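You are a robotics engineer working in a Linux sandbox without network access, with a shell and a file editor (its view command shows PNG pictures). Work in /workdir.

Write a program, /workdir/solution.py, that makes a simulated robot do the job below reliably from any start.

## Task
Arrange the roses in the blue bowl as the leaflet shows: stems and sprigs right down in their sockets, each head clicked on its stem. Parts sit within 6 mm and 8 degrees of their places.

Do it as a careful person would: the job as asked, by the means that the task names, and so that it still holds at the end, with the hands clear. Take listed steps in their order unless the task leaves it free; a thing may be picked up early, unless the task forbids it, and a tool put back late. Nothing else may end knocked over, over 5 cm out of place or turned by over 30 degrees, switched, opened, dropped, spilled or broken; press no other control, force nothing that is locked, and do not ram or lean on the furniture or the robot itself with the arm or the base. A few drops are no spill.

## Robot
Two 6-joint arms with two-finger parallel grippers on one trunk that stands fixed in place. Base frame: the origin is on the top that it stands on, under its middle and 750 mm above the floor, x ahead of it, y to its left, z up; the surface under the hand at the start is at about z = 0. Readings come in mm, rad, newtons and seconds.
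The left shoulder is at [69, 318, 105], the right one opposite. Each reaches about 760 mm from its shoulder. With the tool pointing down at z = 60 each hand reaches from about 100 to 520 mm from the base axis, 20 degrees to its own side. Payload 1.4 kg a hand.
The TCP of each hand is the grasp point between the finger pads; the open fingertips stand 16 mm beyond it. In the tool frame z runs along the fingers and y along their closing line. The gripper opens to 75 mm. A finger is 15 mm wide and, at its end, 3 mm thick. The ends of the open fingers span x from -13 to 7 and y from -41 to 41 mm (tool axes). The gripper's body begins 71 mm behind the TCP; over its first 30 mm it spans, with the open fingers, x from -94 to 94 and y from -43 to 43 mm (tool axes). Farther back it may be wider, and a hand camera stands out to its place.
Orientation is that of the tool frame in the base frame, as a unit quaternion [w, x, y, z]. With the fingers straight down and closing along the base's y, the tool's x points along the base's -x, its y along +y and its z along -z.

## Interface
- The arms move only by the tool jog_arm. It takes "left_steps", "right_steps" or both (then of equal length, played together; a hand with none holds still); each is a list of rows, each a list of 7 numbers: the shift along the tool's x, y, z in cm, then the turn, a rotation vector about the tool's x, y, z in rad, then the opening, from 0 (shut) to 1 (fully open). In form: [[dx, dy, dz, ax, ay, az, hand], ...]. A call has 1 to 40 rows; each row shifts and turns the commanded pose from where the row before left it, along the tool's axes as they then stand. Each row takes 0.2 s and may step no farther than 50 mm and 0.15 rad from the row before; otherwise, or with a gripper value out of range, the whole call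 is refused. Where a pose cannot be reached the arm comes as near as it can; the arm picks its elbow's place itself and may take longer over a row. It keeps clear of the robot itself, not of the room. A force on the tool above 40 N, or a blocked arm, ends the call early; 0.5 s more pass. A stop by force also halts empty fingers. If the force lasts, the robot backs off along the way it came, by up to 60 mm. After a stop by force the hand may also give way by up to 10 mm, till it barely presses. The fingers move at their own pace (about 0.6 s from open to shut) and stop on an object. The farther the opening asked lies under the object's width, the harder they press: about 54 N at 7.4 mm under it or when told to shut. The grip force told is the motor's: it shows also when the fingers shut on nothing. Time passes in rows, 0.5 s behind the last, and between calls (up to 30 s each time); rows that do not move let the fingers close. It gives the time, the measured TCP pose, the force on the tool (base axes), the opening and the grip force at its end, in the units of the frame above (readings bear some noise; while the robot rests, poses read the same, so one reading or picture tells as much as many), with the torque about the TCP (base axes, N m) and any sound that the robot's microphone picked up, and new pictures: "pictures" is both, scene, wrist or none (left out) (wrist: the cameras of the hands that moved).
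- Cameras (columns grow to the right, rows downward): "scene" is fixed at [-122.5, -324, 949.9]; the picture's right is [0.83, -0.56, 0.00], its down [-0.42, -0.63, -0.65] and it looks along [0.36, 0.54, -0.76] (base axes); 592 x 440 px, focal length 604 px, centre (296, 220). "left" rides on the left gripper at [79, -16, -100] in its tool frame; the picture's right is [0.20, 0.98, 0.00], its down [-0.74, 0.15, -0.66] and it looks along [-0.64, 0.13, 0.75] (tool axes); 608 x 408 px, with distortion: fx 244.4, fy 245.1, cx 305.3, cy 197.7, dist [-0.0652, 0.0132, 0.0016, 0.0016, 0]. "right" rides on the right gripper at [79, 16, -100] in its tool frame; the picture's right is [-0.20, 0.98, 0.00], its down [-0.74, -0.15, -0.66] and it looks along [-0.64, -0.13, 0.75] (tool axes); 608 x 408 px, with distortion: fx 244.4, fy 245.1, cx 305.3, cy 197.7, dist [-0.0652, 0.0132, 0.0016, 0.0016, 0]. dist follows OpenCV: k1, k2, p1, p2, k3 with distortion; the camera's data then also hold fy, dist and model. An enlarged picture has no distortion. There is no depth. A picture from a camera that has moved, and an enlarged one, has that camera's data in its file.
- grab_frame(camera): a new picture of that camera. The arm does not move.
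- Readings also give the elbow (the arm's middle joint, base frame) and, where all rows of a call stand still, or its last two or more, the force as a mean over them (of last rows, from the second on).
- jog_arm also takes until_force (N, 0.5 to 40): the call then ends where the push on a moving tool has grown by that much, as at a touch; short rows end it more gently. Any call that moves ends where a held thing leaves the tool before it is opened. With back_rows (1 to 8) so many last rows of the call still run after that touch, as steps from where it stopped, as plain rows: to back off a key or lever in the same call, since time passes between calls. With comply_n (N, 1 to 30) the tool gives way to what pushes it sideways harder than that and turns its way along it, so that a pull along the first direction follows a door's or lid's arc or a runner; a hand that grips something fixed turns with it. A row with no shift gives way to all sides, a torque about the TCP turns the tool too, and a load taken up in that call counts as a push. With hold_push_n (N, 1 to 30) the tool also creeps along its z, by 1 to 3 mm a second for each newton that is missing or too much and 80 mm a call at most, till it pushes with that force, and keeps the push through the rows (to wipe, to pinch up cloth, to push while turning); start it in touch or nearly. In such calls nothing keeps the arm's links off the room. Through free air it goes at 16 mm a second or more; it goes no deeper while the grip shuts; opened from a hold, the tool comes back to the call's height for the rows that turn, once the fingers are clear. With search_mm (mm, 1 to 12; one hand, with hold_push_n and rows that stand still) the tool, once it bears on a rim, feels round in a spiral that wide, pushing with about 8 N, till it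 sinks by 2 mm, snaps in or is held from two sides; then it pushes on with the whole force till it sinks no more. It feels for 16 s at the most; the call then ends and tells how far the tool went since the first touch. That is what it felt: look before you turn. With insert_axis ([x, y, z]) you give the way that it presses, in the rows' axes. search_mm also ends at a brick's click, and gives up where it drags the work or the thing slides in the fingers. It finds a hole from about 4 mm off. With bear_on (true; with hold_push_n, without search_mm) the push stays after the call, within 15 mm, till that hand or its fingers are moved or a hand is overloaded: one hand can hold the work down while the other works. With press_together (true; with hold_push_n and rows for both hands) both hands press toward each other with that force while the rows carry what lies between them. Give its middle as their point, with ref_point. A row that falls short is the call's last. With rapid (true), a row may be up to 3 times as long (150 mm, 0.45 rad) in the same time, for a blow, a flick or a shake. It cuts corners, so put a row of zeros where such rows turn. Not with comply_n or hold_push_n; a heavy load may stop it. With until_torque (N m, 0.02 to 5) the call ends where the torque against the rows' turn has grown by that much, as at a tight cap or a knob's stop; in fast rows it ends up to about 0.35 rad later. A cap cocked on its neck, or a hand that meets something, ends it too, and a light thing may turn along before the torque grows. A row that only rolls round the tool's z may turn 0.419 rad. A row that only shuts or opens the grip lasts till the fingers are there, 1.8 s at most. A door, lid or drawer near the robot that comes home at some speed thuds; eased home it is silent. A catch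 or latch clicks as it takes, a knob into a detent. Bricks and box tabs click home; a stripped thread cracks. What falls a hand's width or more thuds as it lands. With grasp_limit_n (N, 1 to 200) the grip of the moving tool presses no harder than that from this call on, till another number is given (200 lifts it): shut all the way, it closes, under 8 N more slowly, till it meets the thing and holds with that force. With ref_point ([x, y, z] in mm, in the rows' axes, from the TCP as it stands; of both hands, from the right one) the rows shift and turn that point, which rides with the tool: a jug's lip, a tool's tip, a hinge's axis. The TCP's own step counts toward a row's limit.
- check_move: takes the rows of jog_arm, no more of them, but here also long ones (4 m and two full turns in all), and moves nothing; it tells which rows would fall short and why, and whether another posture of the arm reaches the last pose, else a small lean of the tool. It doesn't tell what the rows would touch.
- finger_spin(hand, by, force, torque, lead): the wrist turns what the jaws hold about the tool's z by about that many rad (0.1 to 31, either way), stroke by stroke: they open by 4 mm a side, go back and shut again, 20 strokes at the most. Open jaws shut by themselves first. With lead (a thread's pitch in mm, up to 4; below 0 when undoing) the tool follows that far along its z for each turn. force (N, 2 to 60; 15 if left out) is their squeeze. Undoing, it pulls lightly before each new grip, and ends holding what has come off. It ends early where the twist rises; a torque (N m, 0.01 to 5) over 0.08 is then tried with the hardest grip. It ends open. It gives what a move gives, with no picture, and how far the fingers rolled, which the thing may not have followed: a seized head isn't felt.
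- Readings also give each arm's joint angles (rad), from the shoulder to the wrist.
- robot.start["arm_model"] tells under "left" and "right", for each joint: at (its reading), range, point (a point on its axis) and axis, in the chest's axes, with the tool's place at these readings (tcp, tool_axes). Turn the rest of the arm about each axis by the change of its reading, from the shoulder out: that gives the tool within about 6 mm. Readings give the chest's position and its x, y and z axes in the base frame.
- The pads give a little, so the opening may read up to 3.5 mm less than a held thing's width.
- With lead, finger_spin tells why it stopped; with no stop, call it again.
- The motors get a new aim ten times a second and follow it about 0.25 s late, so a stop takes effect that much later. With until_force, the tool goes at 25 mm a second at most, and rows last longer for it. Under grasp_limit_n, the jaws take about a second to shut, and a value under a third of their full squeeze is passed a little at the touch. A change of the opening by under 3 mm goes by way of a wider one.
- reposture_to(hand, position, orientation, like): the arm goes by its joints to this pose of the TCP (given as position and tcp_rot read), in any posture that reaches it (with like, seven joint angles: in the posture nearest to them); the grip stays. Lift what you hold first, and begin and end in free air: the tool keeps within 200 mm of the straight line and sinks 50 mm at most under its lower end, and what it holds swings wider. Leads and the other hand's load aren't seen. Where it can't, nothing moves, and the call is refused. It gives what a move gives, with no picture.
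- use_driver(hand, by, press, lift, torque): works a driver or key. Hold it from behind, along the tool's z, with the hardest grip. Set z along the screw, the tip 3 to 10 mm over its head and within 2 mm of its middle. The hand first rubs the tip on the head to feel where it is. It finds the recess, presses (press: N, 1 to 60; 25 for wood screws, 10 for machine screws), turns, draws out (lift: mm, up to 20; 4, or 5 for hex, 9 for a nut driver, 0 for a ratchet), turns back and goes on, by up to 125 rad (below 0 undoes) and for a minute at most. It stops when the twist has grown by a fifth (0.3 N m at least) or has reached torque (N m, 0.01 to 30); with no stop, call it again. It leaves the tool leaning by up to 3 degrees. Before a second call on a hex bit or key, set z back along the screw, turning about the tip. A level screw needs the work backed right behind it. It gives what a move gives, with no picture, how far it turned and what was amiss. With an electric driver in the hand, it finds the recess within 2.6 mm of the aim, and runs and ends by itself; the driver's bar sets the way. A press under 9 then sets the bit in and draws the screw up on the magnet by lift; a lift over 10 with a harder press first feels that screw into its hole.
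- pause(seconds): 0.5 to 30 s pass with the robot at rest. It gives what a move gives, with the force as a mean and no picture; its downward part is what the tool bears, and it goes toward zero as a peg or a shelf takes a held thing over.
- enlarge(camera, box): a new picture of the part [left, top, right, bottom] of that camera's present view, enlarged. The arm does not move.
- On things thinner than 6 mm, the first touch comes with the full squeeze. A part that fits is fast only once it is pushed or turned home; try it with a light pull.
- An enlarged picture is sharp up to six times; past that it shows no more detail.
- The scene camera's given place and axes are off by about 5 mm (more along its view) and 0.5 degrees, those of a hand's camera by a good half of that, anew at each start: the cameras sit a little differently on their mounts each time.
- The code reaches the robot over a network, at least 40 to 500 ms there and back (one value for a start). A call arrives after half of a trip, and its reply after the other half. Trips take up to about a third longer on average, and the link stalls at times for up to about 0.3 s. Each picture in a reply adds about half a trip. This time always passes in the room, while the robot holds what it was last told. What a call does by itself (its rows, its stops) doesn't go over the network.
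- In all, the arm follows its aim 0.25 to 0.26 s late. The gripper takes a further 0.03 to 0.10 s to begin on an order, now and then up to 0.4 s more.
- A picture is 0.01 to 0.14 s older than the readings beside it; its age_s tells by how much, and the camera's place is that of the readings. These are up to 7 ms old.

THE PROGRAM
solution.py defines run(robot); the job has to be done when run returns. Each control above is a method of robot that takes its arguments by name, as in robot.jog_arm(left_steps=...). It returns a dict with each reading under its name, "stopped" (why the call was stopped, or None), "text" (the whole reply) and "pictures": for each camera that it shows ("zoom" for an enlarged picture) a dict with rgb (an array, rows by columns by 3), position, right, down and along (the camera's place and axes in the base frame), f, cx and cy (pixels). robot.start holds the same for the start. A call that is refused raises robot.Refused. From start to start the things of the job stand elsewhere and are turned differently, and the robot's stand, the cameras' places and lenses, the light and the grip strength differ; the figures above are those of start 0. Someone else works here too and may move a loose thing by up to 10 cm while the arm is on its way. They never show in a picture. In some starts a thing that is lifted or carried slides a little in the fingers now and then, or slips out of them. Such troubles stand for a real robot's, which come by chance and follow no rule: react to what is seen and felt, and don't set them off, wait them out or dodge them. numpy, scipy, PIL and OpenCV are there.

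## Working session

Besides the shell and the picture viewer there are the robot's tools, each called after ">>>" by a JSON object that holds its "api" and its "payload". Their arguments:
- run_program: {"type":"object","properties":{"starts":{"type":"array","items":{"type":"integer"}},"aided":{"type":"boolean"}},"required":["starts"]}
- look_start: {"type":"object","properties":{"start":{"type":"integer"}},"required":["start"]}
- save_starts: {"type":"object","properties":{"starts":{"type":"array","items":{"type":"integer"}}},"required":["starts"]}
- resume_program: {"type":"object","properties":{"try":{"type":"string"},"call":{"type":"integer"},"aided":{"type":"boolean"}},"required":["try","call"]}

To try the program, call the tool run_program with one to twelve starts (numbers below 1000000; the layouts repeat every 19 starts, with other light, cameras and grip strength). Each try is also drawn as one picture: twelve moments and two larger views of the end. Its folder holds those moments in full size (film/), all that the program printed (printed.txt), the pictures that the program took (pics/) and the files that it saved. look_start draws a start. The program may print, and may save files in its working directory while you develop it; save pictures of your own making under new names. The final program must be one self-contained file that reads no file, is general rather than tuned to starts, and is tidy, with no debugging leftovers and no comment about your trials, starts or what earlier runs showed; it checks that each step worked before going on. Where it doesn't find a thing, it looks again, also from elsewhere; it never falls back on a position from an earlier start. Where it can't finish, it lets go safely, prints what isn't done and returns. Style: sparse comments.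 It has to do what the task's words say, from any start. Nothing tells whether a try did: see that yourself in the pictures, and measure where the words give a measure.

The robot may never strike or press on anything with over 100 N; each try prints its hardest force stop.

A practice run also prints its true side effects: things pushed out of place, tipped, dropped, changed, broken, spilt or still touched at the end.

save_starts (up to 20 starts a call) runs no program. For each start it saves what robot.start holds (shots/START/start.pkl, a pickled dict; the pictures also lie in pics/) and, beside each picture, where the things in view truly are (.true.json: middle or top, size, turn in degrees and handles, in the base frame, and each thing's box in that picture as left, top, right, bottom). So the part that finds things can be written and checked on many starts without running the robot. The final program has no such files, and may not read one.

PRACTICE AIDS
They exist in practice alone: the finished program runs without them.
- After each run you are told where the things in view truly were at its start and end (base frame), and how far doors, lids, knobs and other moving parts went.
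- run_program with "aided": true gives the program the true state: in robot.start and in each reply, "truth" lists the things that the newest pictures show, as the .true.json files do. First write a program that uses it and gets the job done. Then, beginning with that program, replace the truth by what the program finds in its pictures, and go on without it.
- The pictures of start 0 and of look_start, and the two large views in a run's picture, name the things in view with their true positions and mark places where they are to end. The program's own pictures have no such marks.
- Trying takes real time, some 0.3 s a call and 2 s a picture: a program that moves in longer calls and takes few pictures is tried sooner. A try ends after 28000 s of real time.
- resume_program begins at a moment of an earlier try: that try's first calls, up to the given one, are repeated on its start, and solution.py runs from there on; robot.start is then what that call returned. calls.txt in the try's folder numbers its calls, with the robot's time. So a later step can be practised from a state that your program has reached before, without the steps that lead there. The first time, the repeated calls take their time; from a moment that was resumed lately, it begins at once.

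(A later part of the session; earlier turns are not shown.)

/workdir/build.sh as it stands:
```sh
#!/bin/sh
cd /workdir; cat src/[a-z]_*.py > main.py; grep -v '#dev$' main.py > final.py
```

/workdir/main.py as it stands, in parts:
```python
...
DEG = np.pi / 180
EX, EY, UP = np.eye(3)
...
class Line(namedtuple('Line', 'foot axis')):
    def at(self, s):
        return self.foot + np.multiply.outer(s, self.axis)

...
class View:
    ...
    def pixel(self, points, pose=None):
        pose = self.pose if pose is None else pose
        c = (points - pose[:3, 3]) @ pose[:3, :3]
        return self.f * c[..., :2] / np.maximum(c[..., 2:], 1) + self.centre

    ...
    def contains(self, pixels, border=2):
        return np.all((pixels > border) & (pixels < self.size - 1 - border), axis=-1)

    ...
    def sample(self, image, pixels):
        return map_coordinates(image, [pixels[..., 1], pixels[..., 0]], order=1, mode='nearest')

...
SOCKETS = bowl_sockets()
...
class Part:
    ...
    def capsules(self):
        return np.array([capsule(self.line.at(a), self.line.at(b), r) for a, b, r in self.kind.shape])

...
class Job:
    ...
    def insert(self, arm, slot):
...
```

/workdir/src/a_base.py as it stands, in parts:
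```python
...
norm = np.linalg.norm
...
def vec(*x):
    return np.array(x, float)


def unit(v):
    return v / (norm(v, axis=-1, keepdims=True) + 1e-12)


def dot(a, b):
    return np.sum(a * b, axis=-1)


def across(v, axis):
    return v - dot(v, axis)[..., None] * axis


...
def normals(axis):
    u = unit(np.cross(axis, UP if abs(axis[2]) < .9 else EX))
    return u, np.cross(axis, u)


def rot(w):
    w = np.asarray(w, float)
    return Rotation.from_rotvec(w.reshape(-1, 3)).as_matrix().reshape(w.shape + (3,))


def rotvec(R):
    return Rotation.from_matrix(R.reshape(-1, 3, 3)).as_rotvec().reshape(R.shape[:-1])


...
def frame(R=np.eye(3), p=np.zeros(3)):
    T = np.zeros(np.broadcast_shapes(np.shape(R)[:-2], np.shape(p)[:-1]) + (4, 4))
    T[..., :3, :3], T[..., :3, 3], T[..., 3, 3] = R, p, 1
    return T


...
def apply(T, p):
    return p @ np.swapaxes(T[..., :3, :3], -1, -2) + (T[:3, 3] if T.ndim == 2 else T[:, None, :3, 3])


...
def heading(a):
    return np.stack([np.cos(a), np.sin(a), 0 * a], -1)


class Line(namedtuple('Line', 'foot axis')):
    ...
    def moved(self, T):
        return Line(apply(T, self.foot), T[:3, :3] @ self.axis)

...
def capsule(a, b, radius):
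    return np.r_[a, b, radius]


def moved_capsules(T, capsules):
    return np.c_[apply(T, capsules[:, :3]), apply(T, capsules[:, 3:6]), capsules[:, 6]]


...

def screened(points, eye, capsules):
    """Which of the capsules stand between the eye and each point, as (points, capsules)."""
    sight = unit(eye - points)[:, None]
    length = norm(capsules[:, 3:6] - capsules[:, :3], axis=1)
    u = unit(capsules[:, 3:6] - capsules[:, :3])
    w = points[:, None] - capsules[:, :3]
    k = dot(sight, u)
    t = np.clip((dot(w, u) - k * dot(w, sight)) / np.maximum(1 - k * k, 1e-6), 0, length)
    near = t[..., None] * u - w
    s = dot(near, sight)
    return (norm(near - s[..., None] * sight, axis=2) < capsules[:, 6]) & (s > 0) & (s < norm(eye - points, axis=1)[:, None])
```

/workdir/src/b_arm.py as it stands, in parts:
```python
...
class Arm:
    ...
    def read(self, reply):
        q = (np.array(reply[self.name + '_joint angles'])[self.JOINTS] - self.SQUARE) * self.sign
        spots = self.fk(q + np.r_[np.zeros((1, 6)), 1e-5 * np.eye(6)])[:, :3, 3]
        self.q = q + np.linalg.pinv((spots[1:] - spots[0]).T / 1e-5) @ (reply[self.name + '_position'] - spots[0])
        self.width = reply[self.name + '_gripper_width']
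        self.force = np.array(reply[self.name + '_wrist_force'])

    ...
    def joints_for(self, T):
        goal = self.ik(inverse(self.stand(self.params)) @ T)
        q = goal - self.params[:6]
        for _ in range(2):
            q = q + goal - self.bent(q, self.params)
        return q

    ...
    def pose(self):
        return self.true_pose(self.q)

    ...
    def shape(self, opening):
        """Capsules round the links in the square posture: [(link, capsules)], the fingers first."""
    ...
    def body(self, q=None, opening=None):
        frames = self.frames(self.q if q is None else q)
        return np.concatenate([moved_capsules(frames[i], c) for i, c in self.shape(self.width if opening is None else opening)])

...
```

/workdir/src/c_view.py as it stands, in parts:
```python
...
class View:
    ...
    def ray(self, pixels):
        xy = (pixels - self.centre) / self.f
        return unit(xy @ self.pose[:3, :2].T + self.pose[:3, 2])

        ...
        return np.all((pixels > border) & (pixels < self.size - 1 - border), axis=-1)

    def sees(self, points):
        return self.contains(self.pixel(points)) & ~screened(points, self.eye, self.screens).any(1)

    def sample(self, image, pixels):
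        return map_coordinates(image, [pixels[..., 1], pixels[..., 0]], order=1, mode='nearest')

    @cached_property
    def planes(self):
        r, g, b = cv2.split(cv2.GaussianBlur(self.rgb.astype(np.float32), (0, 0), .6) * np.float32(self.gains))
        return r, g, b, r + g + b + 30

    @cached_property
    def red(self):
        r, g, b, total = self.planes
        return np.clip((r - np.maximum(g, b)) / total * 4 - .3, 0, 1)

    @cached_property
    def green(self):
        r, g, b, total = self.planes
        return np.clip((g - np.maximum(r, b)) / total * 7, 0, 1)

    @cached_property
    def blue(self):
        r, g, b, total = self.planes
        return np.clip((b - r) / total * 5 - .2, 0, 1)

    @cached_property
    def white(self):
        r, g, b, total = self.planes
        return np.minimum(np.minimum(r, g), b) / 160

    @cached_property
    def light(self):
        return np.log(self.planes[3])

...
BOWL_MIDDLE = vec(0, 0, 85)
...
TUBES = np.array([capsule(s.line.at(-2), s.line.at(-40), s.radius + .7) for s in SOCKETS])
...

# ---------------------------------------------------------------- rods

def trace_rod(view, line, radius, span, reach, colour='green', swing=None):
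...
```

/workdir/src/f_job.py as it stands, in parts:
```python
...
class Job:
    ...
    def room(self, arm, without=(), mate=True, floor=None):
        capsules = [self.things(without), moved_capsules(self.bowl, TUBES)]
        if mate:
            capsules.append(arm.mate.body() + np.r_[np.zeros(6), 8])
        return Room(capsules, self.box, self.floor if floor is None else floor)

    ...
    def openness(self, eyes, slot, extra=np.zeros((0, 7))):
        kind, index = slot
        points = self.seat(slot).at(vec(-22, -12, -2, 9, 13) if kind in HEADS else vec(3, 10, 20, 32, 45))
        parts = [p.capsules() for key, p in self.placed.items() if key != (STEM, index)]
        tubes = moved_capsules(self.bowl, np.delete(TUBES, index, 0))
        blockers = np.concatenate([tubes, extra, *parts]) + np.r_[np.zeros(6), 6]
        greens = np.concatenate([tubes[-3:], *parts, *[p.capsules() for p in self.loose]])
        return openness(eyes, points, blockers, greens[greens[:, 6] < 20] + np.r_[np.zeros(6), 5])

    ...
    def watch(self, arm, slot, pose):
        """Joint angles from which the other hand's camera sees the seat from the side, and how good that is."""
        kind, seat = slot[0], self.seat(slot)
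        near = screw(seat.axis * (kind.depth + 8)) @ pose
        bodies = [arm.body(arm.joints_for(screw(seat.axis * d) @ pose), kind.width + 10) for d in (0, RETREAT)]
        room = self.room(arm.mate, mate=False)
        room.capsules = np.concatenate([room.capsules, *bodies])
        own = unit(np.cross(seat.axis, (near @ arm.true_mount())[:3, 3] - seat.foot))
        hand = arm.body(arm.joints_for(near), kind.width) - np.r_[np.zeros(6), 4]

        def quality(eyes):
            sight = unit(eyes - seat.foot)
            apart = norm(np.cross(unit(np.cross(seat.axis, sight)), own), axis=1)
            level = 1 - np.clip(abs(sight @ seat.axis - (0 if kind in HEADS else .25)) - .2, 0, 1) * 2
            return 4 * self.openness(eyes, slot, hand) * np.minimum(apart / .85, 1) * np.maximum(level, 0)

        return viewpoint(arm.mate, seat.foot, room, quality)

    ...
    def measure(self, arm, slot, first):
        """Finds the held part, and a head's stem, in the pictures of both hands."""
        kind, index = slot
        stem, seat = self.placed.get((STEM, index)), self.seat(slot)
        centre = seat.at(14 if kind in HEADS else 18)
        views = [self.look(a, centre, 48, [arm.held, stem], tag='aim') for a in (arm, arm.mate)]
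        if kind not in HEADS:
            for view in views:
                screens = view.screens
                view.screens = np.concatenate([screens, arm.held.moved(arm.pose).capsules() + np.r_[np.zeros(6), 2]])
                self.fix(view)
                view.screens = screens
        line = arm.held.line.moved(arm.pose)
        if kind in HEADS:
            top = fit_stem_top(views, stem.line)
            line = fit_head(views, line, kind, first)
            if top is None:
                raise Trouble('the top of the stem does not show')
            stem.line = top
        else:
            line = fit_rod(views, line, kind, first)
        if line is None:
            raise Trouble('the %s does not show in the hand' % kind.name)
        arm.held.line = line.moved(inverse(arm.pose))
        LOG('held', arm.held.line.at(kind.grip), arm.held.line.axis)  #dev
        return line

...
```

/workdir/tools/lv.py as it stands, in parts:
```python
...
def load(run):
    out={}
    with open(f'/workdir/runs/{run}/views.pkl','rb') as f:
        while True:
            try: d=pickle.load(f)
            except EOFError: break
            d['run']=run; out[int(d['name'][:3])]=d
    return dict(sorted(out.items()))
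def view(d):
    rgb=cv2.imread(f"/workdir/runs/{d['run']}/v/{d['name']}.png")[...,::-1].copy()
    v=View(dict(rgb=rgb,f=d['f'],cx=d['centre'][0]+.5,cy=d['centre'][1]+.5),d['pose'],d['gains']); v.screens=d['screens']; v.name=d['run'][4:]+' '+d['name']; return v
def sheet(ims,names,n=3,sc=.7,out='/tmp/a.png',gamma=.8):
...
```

View /tmp/a.png

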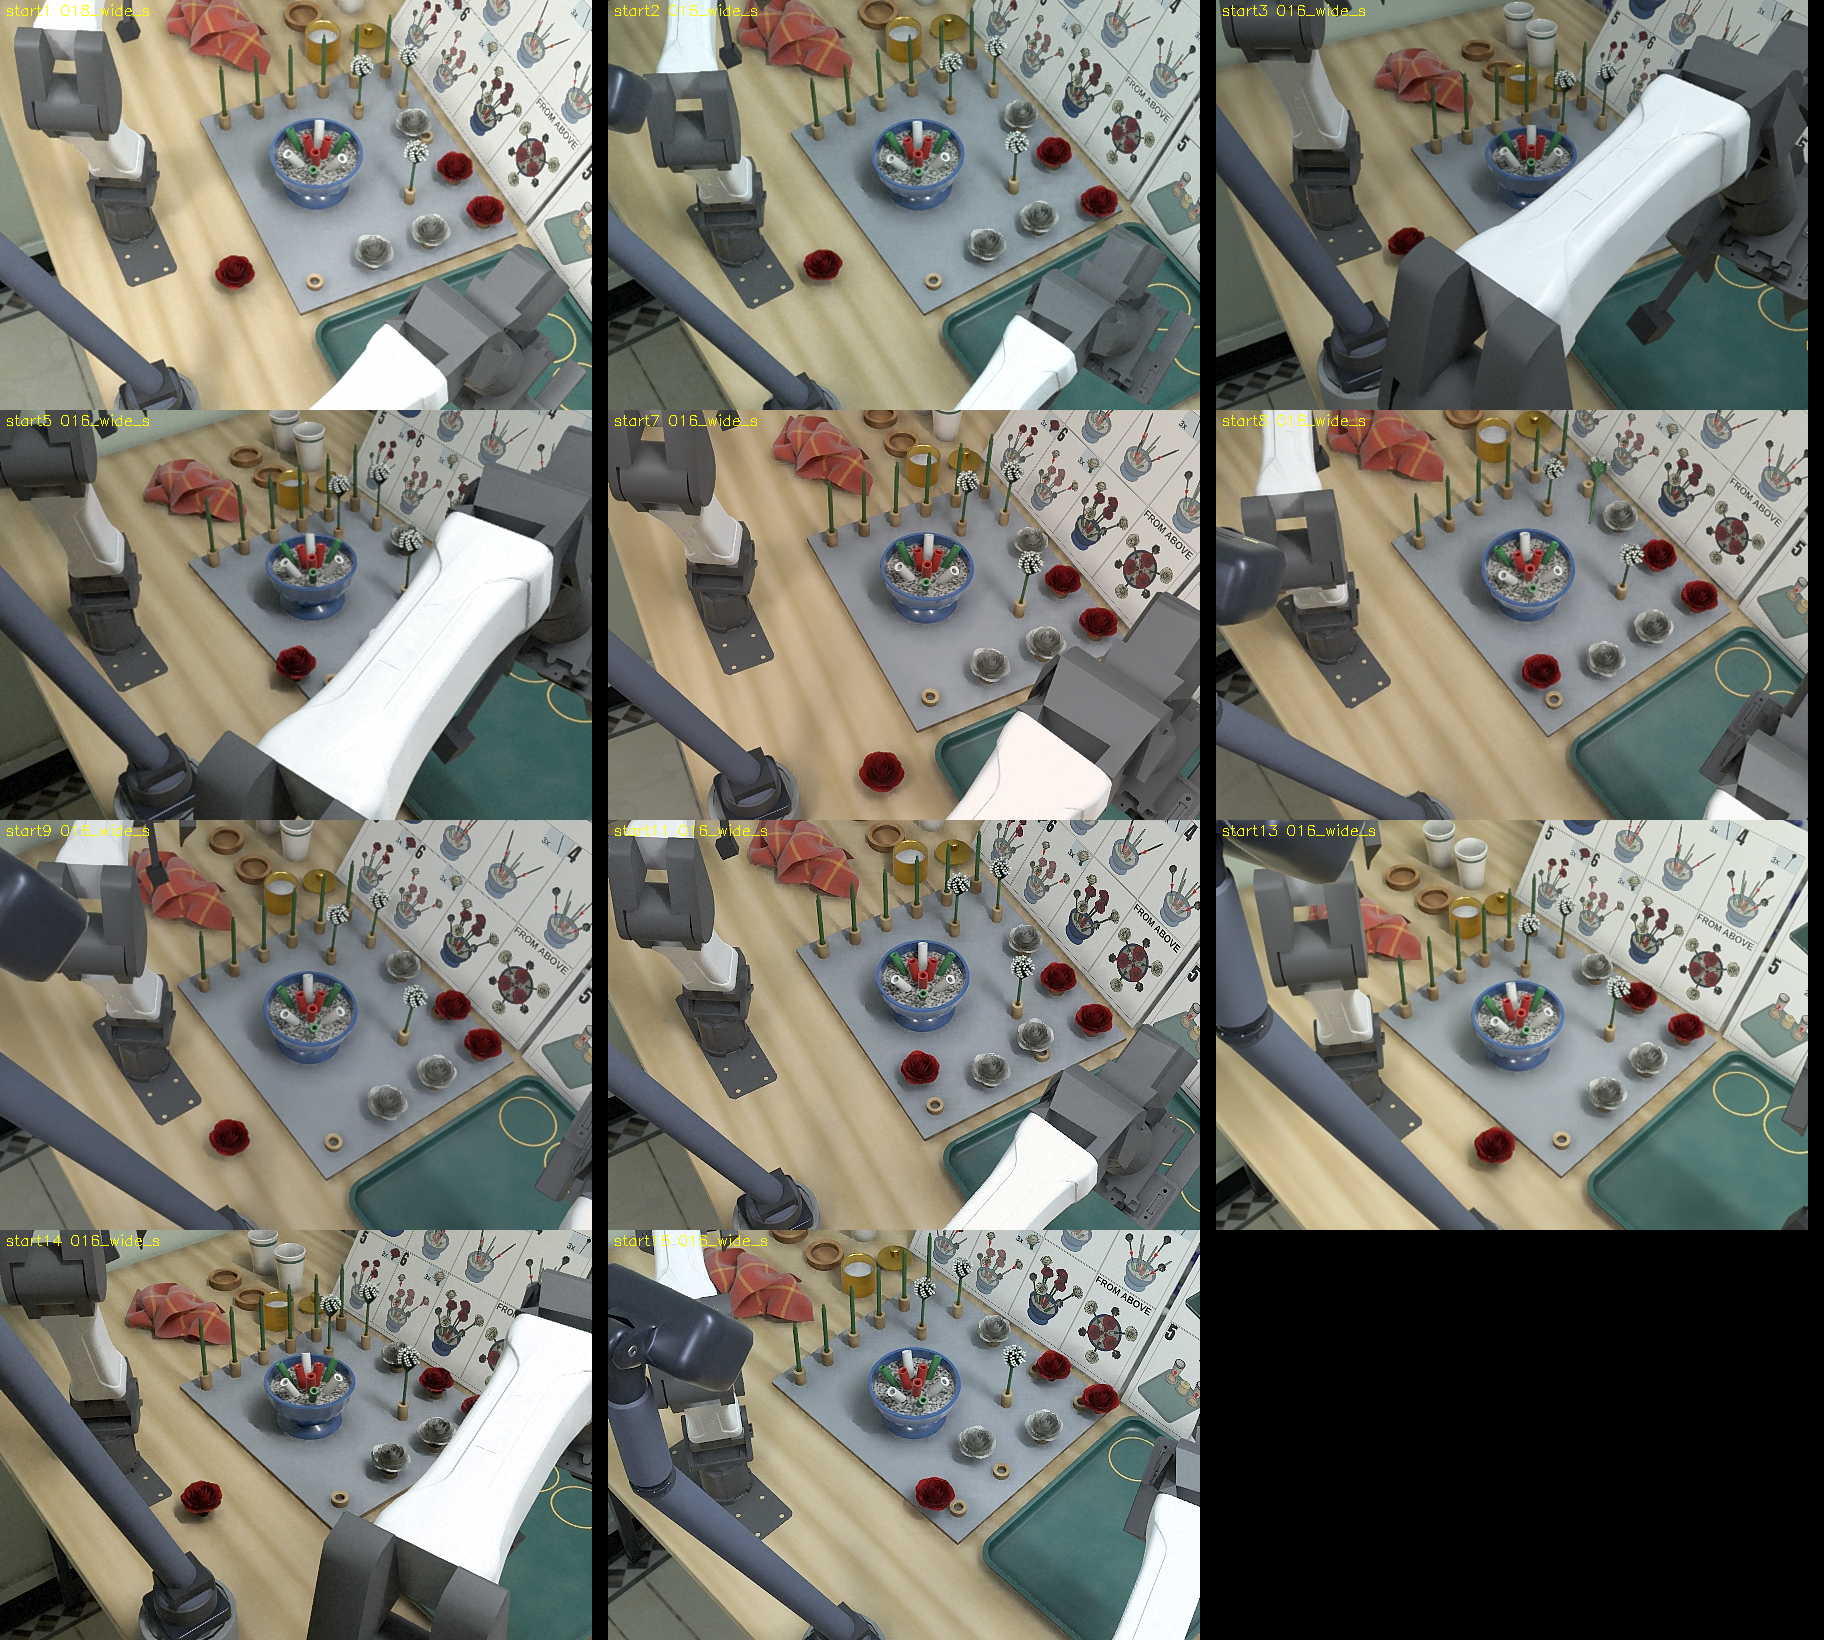

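```bash
cd /workdir; cat > /tmp/e1.py <<'EOF'
import sys; sys.path.insert(0,'/workdir/tools')
from lv import *
np.set_printoptions(precision=3,suppress=True,linewidth=200)
import glob
def gains(v,bowl):
    pts=[]
    for s in SOCKETS[3:6]:
        l=s.line.moved(bowl); t=unit(across(v.eye-l.foot,l.axis))
        pts.append(l.at(-np.linspace(2,10,5))+t*s.radius)
        u,w=normals(l.axis); a=np.arange(8)*np.pi/4
        pts.append(l.foot+5.2*(np.outer(np.cos(a),u)+np.outer(np.sin(a),w)))
    px=v.pixel(np.concatenate(pts)); im=cv2.GaussianBlur(v.rgb.astype(np.float32),(0,0),1)
    c=np.stack([v.sample(im[...,k],px) for k in range(3)],1)
    c=c[c.max(1)<250]
    return np.median(c/c.mean(1,keepdims=True),0),np.median(c.mean(1))
def board(v,bowl):
    px=v.pixel(apply(bowl,heading(np.arange(36)*10*DEG)*90+8*UP)); px=px[v.contains(px)]
    im=cv2.GaussianBlur(v.rgb.astype(np.float32),(0,0),1)
    c=np.stack([v.sample(im[...,k],px) for k in range(3)],1)
    return np.median(c/c.mean(1,keepdims=True),0),np.median(c.mean(1))
for run in sorted(glob.glob('runs/010_*'))[:6]:
    D=load(run[5:]); bowl=list(D.values())[-1]['bowl']
    for d in D.values():
        if 'cal' in d['name'] or 'wide_s' in d['name']:
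            v=view(d); g,m=gains(v,bowl); b,n=board(v,bowl); print(v.name,g,round(m),b,round(n),b/g)
print([ (d['name'],d['f']) for d in D.values()])
EOF
python /tmp/e1.py
```

```text
start1 004_cal_l [1.005 1.023 0.97 ] 209 [0.966 1.024 1.011] 122 [0.961 1.001 1.042]
start1 006_cal_l [1.014 1.022 0.966] 184 [0.965 1.021 0.978] 118 [0.952 0.999 1.012]
start1 008_cal_l [1.004 1.024 0.969] 175 [1.003 1.022 0.973] 137 [0.999 0.998 1.004]
start1 011_cal_r [1.009 1.017 0.974] 198 [0.963 1.007 1.026] 139 [0.954 0.99  1.053]
start1 013_cal_r [1.008 1.018 0.975] 174 [1.011 1.014 0.945] 85 [1.003 0.996 0.969]
start1 015_cal_r [1.013 1.011 0.974] 213 [1.004 1.011 0.971] 101 [0.991 0.999 0.997]
start1 018_wide_s [0.99  1.014 0.996] 201 [0.948 1.008 1.042] 158 [0.958 0.994 1.046]
start11 002_cal_l [0.979 1.011 1.005] 136 [0.932 1.003 1.062] 85 [0.952 0.992 1.057]
start11 004_cal_l [0.98  1.012 1.007] 134 [0.934 1.01  1.041] 69 [0.953 0.998 1.034]
start11 006_cal_l [0.979 1.014 1.001] 104 [0.941 1.005 1.018] 83 [0.961 0.992 1.017]
start11 009_cal_r [1.004 1.013 0.981] 126 [0.95  0.996 1.051] 85 [0.946 0.983 1.072]
start11 011_cal_r [1.002 1.011 0.988] 133 [0.955 1.001 0.987] 86 [0.953 0.99  0.999]
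start11 013_cal_r [1.002 1.006 0.993] 190 [0.965 1.002 1.017] 92 [0.962 0.996 1.025]
start11 016_wide_s [0.991 1.006 0.999] 180 [0.942 1.001 1.057] 122 [0.951 0.995 1.059]
start13 002_cal_l [1.005 1.007 0.984] 200 [0.973 1.008 1.018] 130 [0.968 1.001 1.035]
start13 004_cal_l [1.009 1.009 0.984] 209 [0.97  1.004 1.01 ] 109 [0.961 0.995 1.026]
start13 006_cal_l [1.008 1.013 0.966] 155 [0.974 1.005 0.965] 147 [0.966 0.992 0.999]
start13 009_cal_r [1.004 1.026 0.965] 160 [0.957 1.011 1.031] 139 [0.953 0.986 1.068]
start13 011_cal_r [1.005 1.024 0.971] 175 [0.959 1.016 0.957] 115 [0.955 0.992 0.985]
start13 013_cal_r [1.001 1.014 0.985] 211 [0.96  1.014 1.022] 114 [0.96  1.    1.037]
start13 016_wide_s [0.994 1.019 0.989] 187 [0.95  1.014 1.034] 152 [0.956 0.996 1.046]
start14 002_cal_l [0.989 1.029 0.98 ] 172 [0.948 1.033 1.018] 96 [0.959 1.004 1.04 ]
start14 004_cal_l [0.99  1.028 0.982] 186 [0.951 1.028 0.992] 108 [0.961 1.    1.009]
start14 006_cal_l [0.991 1.032 0.972] 135 [0.954 1.024 0.964] 130 [0.962 0.993 0.992]
start14 009_cal_r [0.992 1.033 0.968] 124 [0.944 1.017 1.029] 88 [0.951 0.984 1.063]
start14 011_cal_r [0.987 1.031 0.982] 143 [0.94  1.025 0.986] 102 [0.952 0.994 1.005]
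start14 013_cal_r [0.991 1.022 0.992] 209 [0.943 1.029 1.013] 94 [0.952 1.007 1.021]
start14 016_wide_s [0.998 1.016 0.988] 159 [0.945 1.011 1.044] 130 [0.947 0.995 1.057]
start16 002_cal_l [0.984 1.02  0.991] 156 [0.94 1.02 1.04] 84 [0.955 1.    1.049]
start16 004_cal_l [0.988 1.02  0.993] 162 [0.952 1.023 1.012] 78 [0.963 1.003 1.019]
start16 006_cal_l [0.983 1.023 0.971] 127 [0.948 1.015 0.992] 102 [0.964 0.992 1.021]
start16 009_cal_r [0.953 1.03  1.013] 126 [0.904 1.015 1.069] 88 [0.949 0.985 1.055]
start16 011_cal_r [0.952 1.029 1.02 ] 134 [0.902 1.021 1.018] 84 [0.948 0.992 0.998]
start16 013_cal_r [0.958 1.021 1.024] 186 [0.914 1.02  1.055] 97 [0.955 0.999 1.03 ]
start16 016_wide_s [0.968 1.012 1.018] 179 [0.916 1.008 1.074] 126 [0.947 0.996 1.055]
start2 002_cal_l [1.    1.025 0.975] 160 [0.959 1.023 1.01 ] 91 [0.959 0.998 1.036]
start2 004_cal_l [1.004 1.024 0.972] 157 [0.96  1.015 1.002] 83 [0.956 0.992 1.031]
start2 006_cal_l [0.999 1.028 0.965] 120 [0.958 1.019 0.965] 98 [0.959 0.991 1.   ]
start2 009_cal_r [0.991 1.033 0.978] 130 [0.939 1.019 1.039] 90 [0.948 0.987 1.063]
start2 011_cal_r [0.991 1.032 0.98 ] 134 [0.989 1.028 0.959] 83 [0.998 0.996 0.978]
start2 013_cal_r [0.992 1.026 0.983] 186 [0.977 1.029 0.984] 77 [0.985 1.003 1.   ]
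start2 016_wide_s [0.954 1.031 1.016] 178 [0.899 1.025 1.075] 134 [0.943 0.995 1.058]
[('000__s', 604.4), ('001_bowl_s', 3625.4), ('002_cal_l', 398.9), ('003_wide_l', 224.1), ('004_cal_l', 551.3), ('005_wide_l', 224.1), ('006_cal_l', 584.2), ('007_wide_l', 224.1), ('008_wide_l', 224.1), ('009_cal_r', 402.8), ('010_wide_r', 224.1), ('011_cal_r', 550.5), ('012_wide_r', 224.1), ('013_cal_r', 576.9), ('014_wide_r', 224.1), ('015_wide_r', 224.1), ('016_wide_s', 1392.3)]
```

```bash
cd /workdir; cat > /tmp/e2.py <<'EOF'
import sys; sys.path.insert(0,'/workdir/tools')
from lv import *
exec(open('/tmp/e1.py').read().split('for run in')[0].split('import glob')[1])
ims=[];names=[]
for run,ks in (('010_start4',(5,10,16)),('010_start8',(3,16)),('010_start5',(14,))):
    D=load(run); bowl=list(D.values())[-1]['bowl']
    G={}
    for d in D.values():
        if ('cal' in d['name'] or 'bowl' in d['name']) and d['name'][-1] not in G: G[d['name'][-1]]=1/gains(view(d),bowl)[0]
    for k in ks:
        v=view(D[k]); v.gains=G[v.name[-1]]
        r,g,b,t=v.planes
        c1=cv2.GaussianBlur((b-r)/t,(0,0),1); c2=cv2.GaussianBlur((2*g-r-b)/t,(0,0),1)
        L=v.light; tex=cv2.GaussianBlur(abs(L-cv2.GaussianBlur(L,(0,0),2)),(0,0),2)
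        ims+=[v.rgb,np.dstack([np.clip(128-c1*2000,0,255),np.clip(128+c2*2000,0,255),np.clip(128+c1*2000,0,255)]).astype(np.uint8),tex*8]; names+=[v.name]*3
sheet(ims,names,3,.85,gamma=1)
EOF
python /tmp/e2.py
```

```text
(no output)
```

View /tmp/a.png

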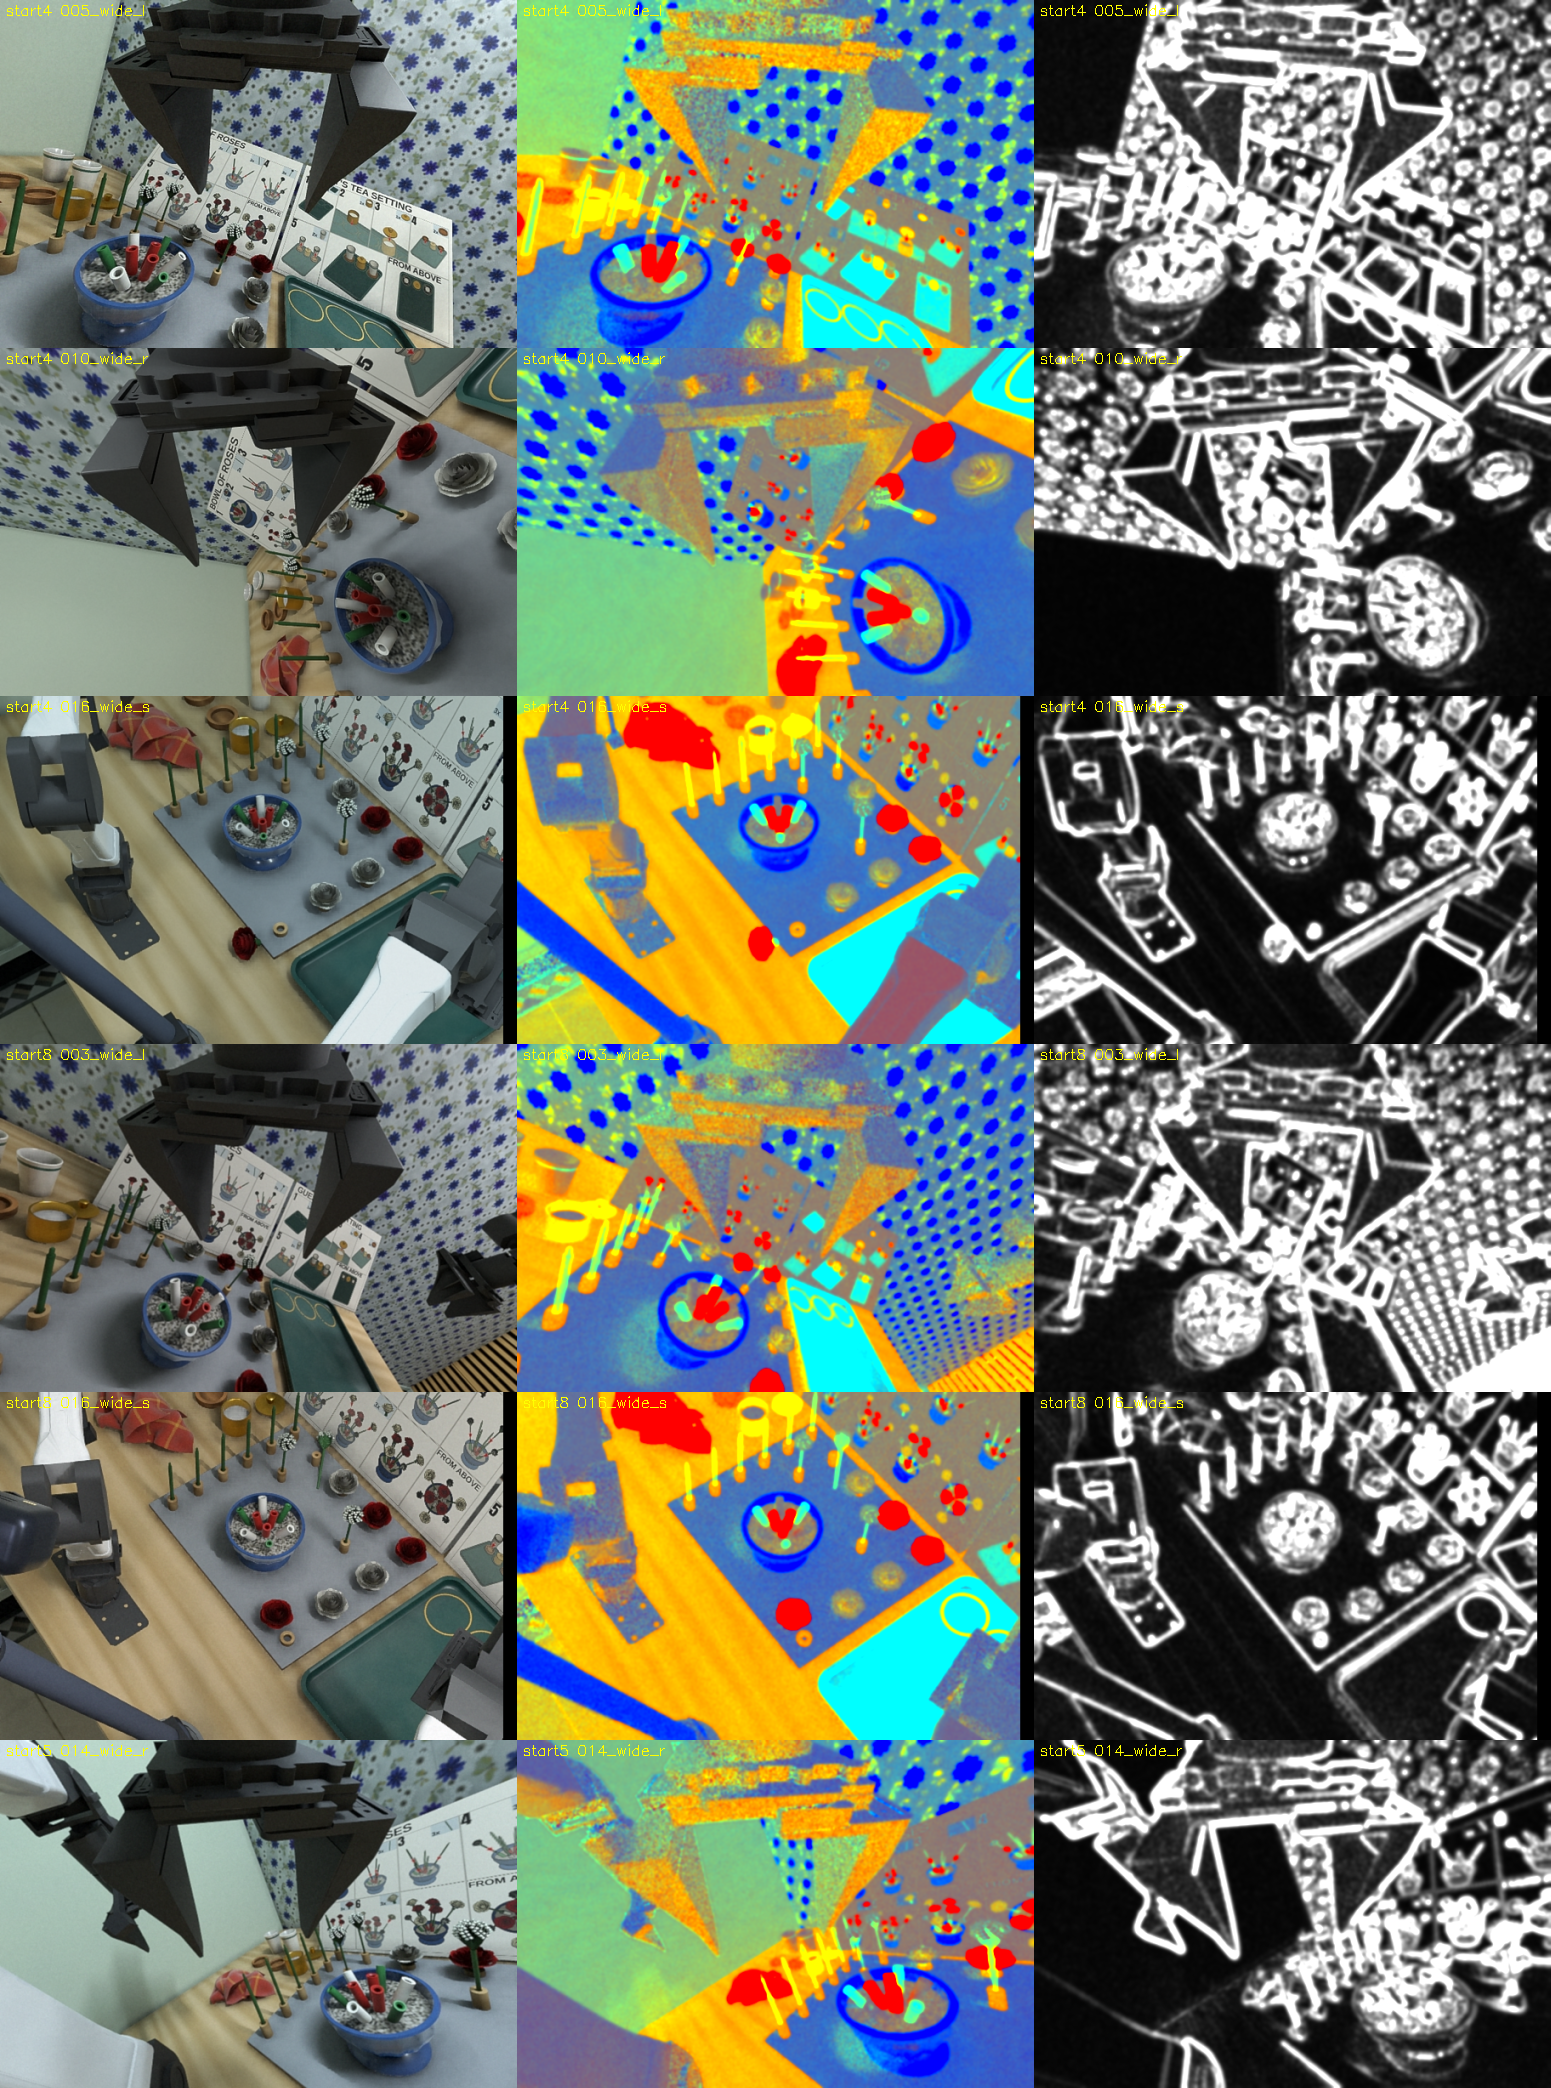

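```bash
cd /workdir; python - <<'EOF'
import re
p='src/a_base.py'; s=open(p).read()
i=s.index('def screened')
s=s[:i]+'''def hits(starts, sights, capsules):
    """How far along each line of sight each capsule is met, as (lines, capsules); inf where it is missed."""
    length = norm(capsules[:, 3:6] - capsules[:, :3], axis=1)
    u = unit(capsules[:, 3:6] - capsules[:, :3])
    w, sight = starts[..., None, :] - capsules[:, :3], sights[:, None]
    k = dot(sight, u)
    t = np.clip((dot(w, u) - k * dot(w, sight)) / np.maximum(1 - k * k, 1e-6), 0, length)
    near = t[..., None] * u - w
    s = dot(near, sight)
    return np.where((norm(near - s[..., None] * sight, axis=2) < capsules[:, 6]) & (s > 0), s, np.inf)


def screened(points, eye, capsules):
    """Which of the capsules stand between the eye and each point, as (points, capsules)."""
    return hits(points, unit(eye - points), capsules) < norm(eye - points, axis=1)[:, None]


def widened(capsules, by):
    return capsules + np.r_[np.zeros(6), by]


def sphere(count):
    """Directions spread evenly, from straight up to straight down."""
    z = np.linspace(1, -1, count)
    return heading(np.arange(count) * 2.39996) * np.sqrt(1 - z * z)[:, None] + np.outer(z, UP)
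'''
open(p,'w').write(s)
p='src/c_view.py'; s=open(p).read()
s=s.replace('''    @cached_property
    def dark(self):
        return -self.light
''','''    @cached_property
    def crimson(self):
        r, g, b, total = self.planes
        return np.clip((r - np.maximum(g, b)) / total * 8 - 1.7, 0, 1)

    @cached_property
    def stalk(self):
        thin = cv2.morphologyEx(self.green, cv2.MORPH_TOPHAT, np.ones((19, 19), np.uint8))
        return np.clip(cv2.dilate(thin, np.ones((3, 3), np.uint8)) * 3 - .2, 0, 1)

    @cached_property
    def grain(self):
        return cv2.GaussianBlur(abs(self.light - cv2.GaussianBlur(self.light, (0, 0), 2)), (0, 0), 2)

    @cached_property
    def pale(self):
        r, g, b, total = (cv2.GaussianBlur(plane, (0, 0), 1) for plane in self.planes)
        cool, leafy = (b - r) / total, (2 * g - r - b) / total
        tests = [(.02 - cool) / .012, (cool + .075) / .025, (.05 - abs(leafy)) / .02, self.grain / .03 - .3]
        return np.clip(np.min(tests, axis=0), 0, 1)
''')
s=s.replace('''    def sample(self, image, pixels):''','''    def open_range(self, screens):
        """For each pixel, how far one sees before one of the screens comes."""
        u, v = np.meshgrid(*(np.arange(2.5, n + 2.5, 6) for n in self.size))
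        reach = hits(self.eye, self.ray(np.c_[u.ravel(), v.ravel()]), screens).min(1).reshape(u.shape)
        return np.float32(reach).repeat(6, 0).repeat(6, 1)

    def sample(self, image, pixels):''')
s=s.replace('''# ---------------------------------------------------------------- rods
''','''def white_balance(view, bowl):
    """Gains that make the white sockets white."""
    lines = [s.line.moved(bowl) for s in SOCKETS if s.colour == 'white']
    pixels = view.pixel(np.concatenate([line.at(-np.arange(11.)) + 6 * unit(across(view.eye - line.foot, line.axis)) for line in lines]))
    colours = np.stack([view.sample(plane, pixels) for plane in view.planes[:3]], 1) / view.gains + 1
    return np.clip(1 / np.median(colours / colours.mean(1, keepdims=True), axis=0), .92, 1.08)


# ---------------------------------------------------------------- rods
''')
open(p,'w').write(s)
for p in ('src/f_job.py',):
    s=open(p).read()
    s=s.replace("arm.mate.body() + np.r_[np.zeros(6), 8]","widened(arm.mate.body(), 8)")
    s=s.replace("np.concatenate([tubes, extra, *parts]) + np.r_[np.zeros(6), 6]","widened(np.concatenate([tubes, extra, *parts]), 6)")
    s=s.replace("greens[greens[:, 6] < 20] + np.r_[np.zeros(6), 5]","widened(greens[greens[:, 6] < 20], 5)")
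    s=s.replace("arm.body(arm.joints_for(near), kind.width) - np.r_[np.zeros(6), 4]","widened(arm.body(arm.joints_for(near), kind.width), -4)")
    s=s.replace("arm.held.moved(arm.pose).capsules() + np.r_[np.zeros(6), 2]","widened(arm.held.moved(arm.pose).capsules(), 2)")
    open(p,'w').write(s)
EOF
./build.sh
cat > tools/sv.py <<'EOF'
import sys; sys.path.insert(0,'/workdir/tools')
from lv import *
import glob,time
np.set_printoptions(precision=2,suppress=True,linewidth=200)
def survey(run):
    D=load(run); bowl=list(D.values())[-1]['bowl']; G={}
    for d in D.values():
        if 'cal' in d['name'] or 'bowl' in d['name']:
            if d['name'][-1] not in G or d['name'][-1]=='s': G[d['name'][-1]]=white_balance(view(d),bowl)
    vs=[]
    for d in D.values():
        if 'wide' in d['name']:
            d['gains']=G[d['name'][-1]]; vs.append(view(d))
    T=pickle.load(open(f'/workdir/runs/{run}/truth.pkl','rb'))
    st=[t['centre'] for t in T if t['name']=='rose stem']; B=vec(min(x[0] for x in st)+75,st[0][1]-155,0)
    M=bowl@frame(rot(-UP*np.round(rotvec(bowl[:3,:3])[2]/(120*DEG))*120*DEG))
    tr=[(t['name'],apply(M,vec(*t['centre'])-B),t['tilt']) for t in T if 'rose' in t['name'] or 'sprig' in t['name']]
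    return vs,bowl,tr
RUNS=[r.split('/')[-1] for r in sorted(glob.glob('/workdir/runs/010_*'))]
EOF
cat > /tmp/e3.py <<'EOF'
import sys; sys.path.insert(0,'/workdir/tools')
from sv import *
def bowlcaps(bowl):
    ring = apply(bowl, heading(np.arange(13) * np.pi / 6) * 48 + 66 * UP); m=apply(bowl,BOWL_MIDDLE)
    return np.concatenate([[capsule(a, b, 15) for a, b in zip(ring, ring[1:])] + [capsule(m - 60 * UP, m - 58 * UP, 54)],moved_capsules(bowl,TUBES)])
def poll(views,ranges,points,names):
    votes,count=np.zeros((len(points),len(names)),np.float32),np.zeros(len(points),np.float32)
    points=np.float32(points)
    for v,rg in zip(views,ranges):
        c=(points-np.float32(v.eye))@np.float32(v.pose[:3,:3])
        u,w=np.rint(c[:,:2]*(v.f/np.maximum(c[:,2:],1))+np.float32(v.centre)).astype(np.int32).T
        k=np.flatnonzero((u>=0)&(w>=0)&(u<v.size[0])&(w<v.size[1]))
        k=k[np.einsum('ij,ij->i',c[k],c[k])<rg[w[k],u[k]]**2]
        votes[k]+=np.dstack([getattr(v,n) for n in names])[w[k],u[k]]; count[k]+=1
    return votes/np.maximum(count+.3,3)[:,None],count
out=[]
for run in ('010_start4','010_start8','010_start5'):
    vs,bowl,tr=survey(run); t=time.time()
    rg=[v.open_range(np.concatenate([v.screens,bowlcaps(bowl)])) for v in vs]
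    m=bowl[:3,3]; g=np.stack(np.meshgrid(np.arange(30,m[0]+215,3),np.arange(m[1]-330,m[1]+260,3),np.arange(2,140,3),indexing='ij'),-1)
    V,c=poll(vs,rg,g.reshape(-1,3),('stalk','crimson','pale')); V=V.reshape(g.shape[:3]+(3,)); c=c.reshape(g.shape[:3]); print(time.time()-t,g.shape)
    from scipy.ndimage import gaussian_filter
    ims=[V[...,0].max(2),gaussian_filter(V[...,1],3).max(2),gaussian_filter(V[...,2],3).max(2),c[:,:,8]/9]
    row=[]
    for im in ims:
        im=cv2.applyColorMap(np.uint8(np.clip(im*255,0,255)),cv2.COLORMAP_TURBO); im=cv2.resize(im,None,fx=2,fy=2)
        row.append(cv2.copyMakeBorder(im[::-1,::-1],0,360-im.shape[0],0,400-im.shape[1],0))
    out.append(np.hstack(row))
cv2.imwrite('/tmp/a.png',np.vstack(out))
EOF
python /tmp/e3.py
```

```text
3.647749662399292 (173, 197, 46, 3)
2.418703317642212 (166, 197, 46, 3)
2.3091022968292236 (168, 197, 46, 3)
```

View /tmp/a.png

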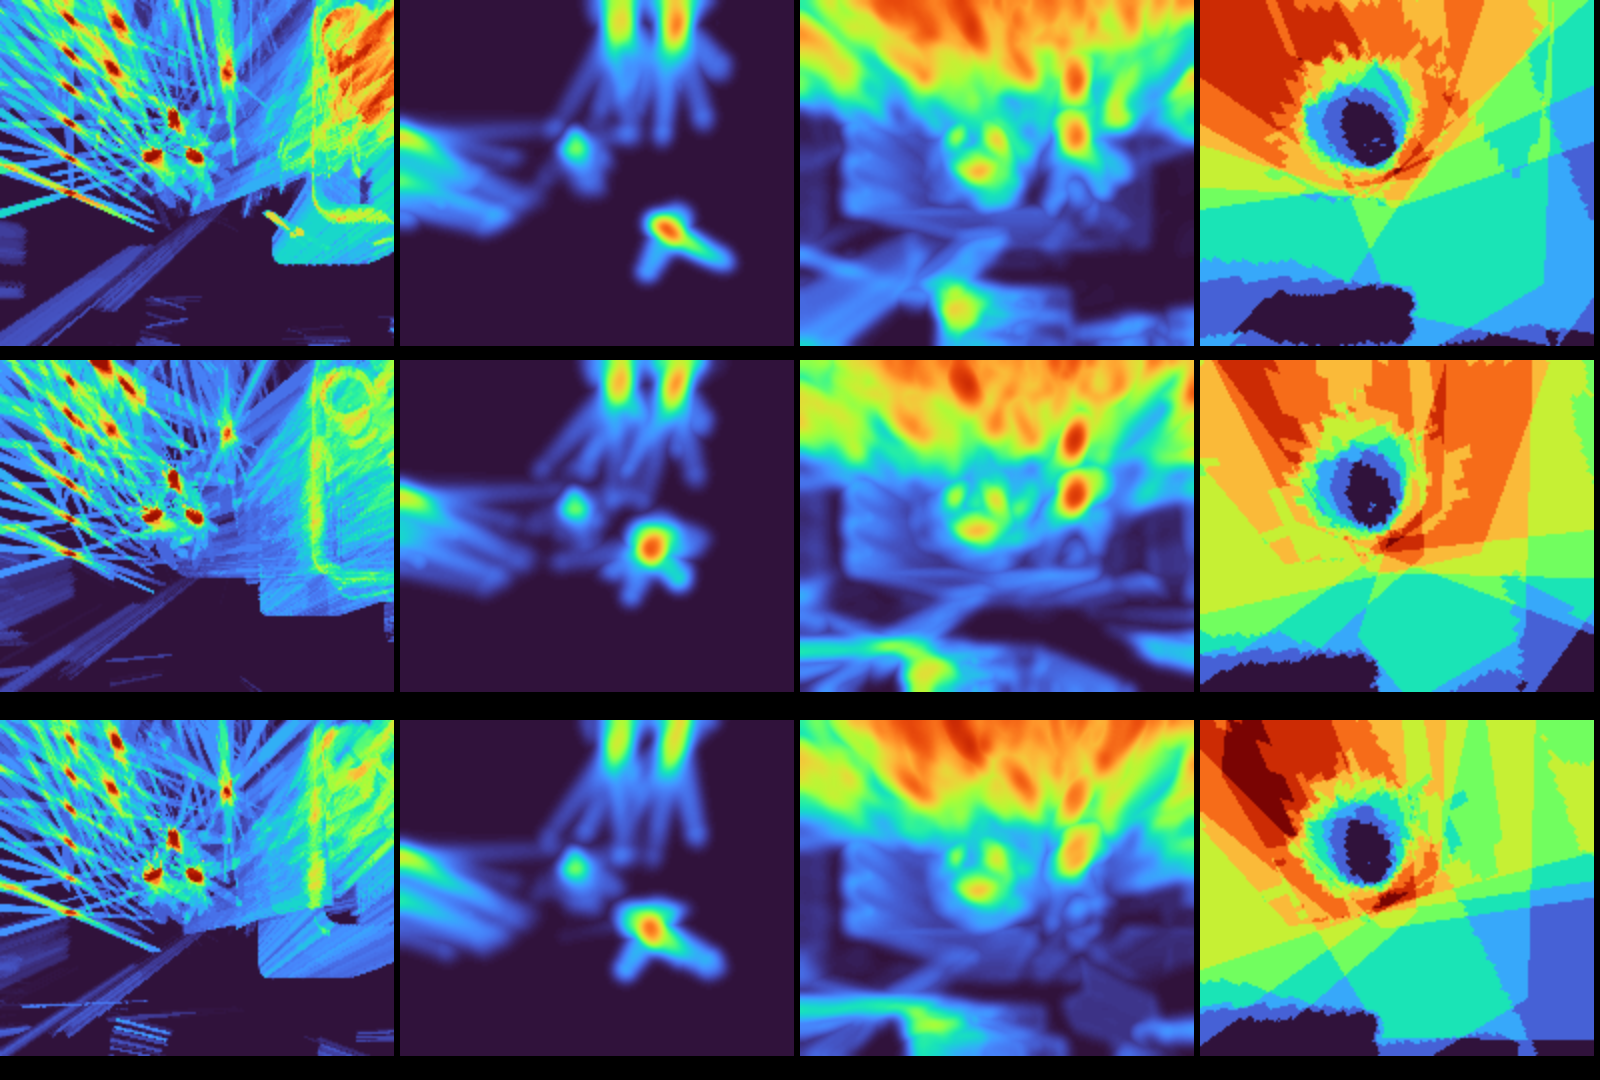

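```bash
cd /workdir; cat > /tmp/e4.py <<'EOF'
exec(open('/tmp/e3.py').read().split('out=[]')[0])
from scipy.ndimage import gaussian_filter
out=[]
for run in RUNS:
    vs,bowl,tr=survey(run); t=time.time()
    rg=[v.open_range(np.concatenate([v.screens,bowlcaps(bowl)])) for v in vs]
    m=bowl[:3,3]; g=np.stack(np.meshgrid(np.arange(30,m[0]+260,3),np.arange(m[1]-330,m[1]+260,3),[32.],indexing='ij'),-1)
    V,c=poll(vs,rg,g.reshape(-1,3),('stalk','crimson','pale')); V=V.reshape(g.shape[:2]+(3,))
    im=np.uint8(np.clip(V[...,[2,2,1]]**2*255,0,255)); im=cv2.resize(im,None,fx=2,fy=2)
    out.append(cv2.copyMakeBorder(im[::-1,::-1],0,380-im.shape[0],0,400-im.shape[1],0))
cv2.imwrite('/tmp/a.png',np.vstack([np.hstack(out[i:i+4]) for i in (0,4,8)]))
EOF
python /tmp/e4.py
```

```text
(no output)
```

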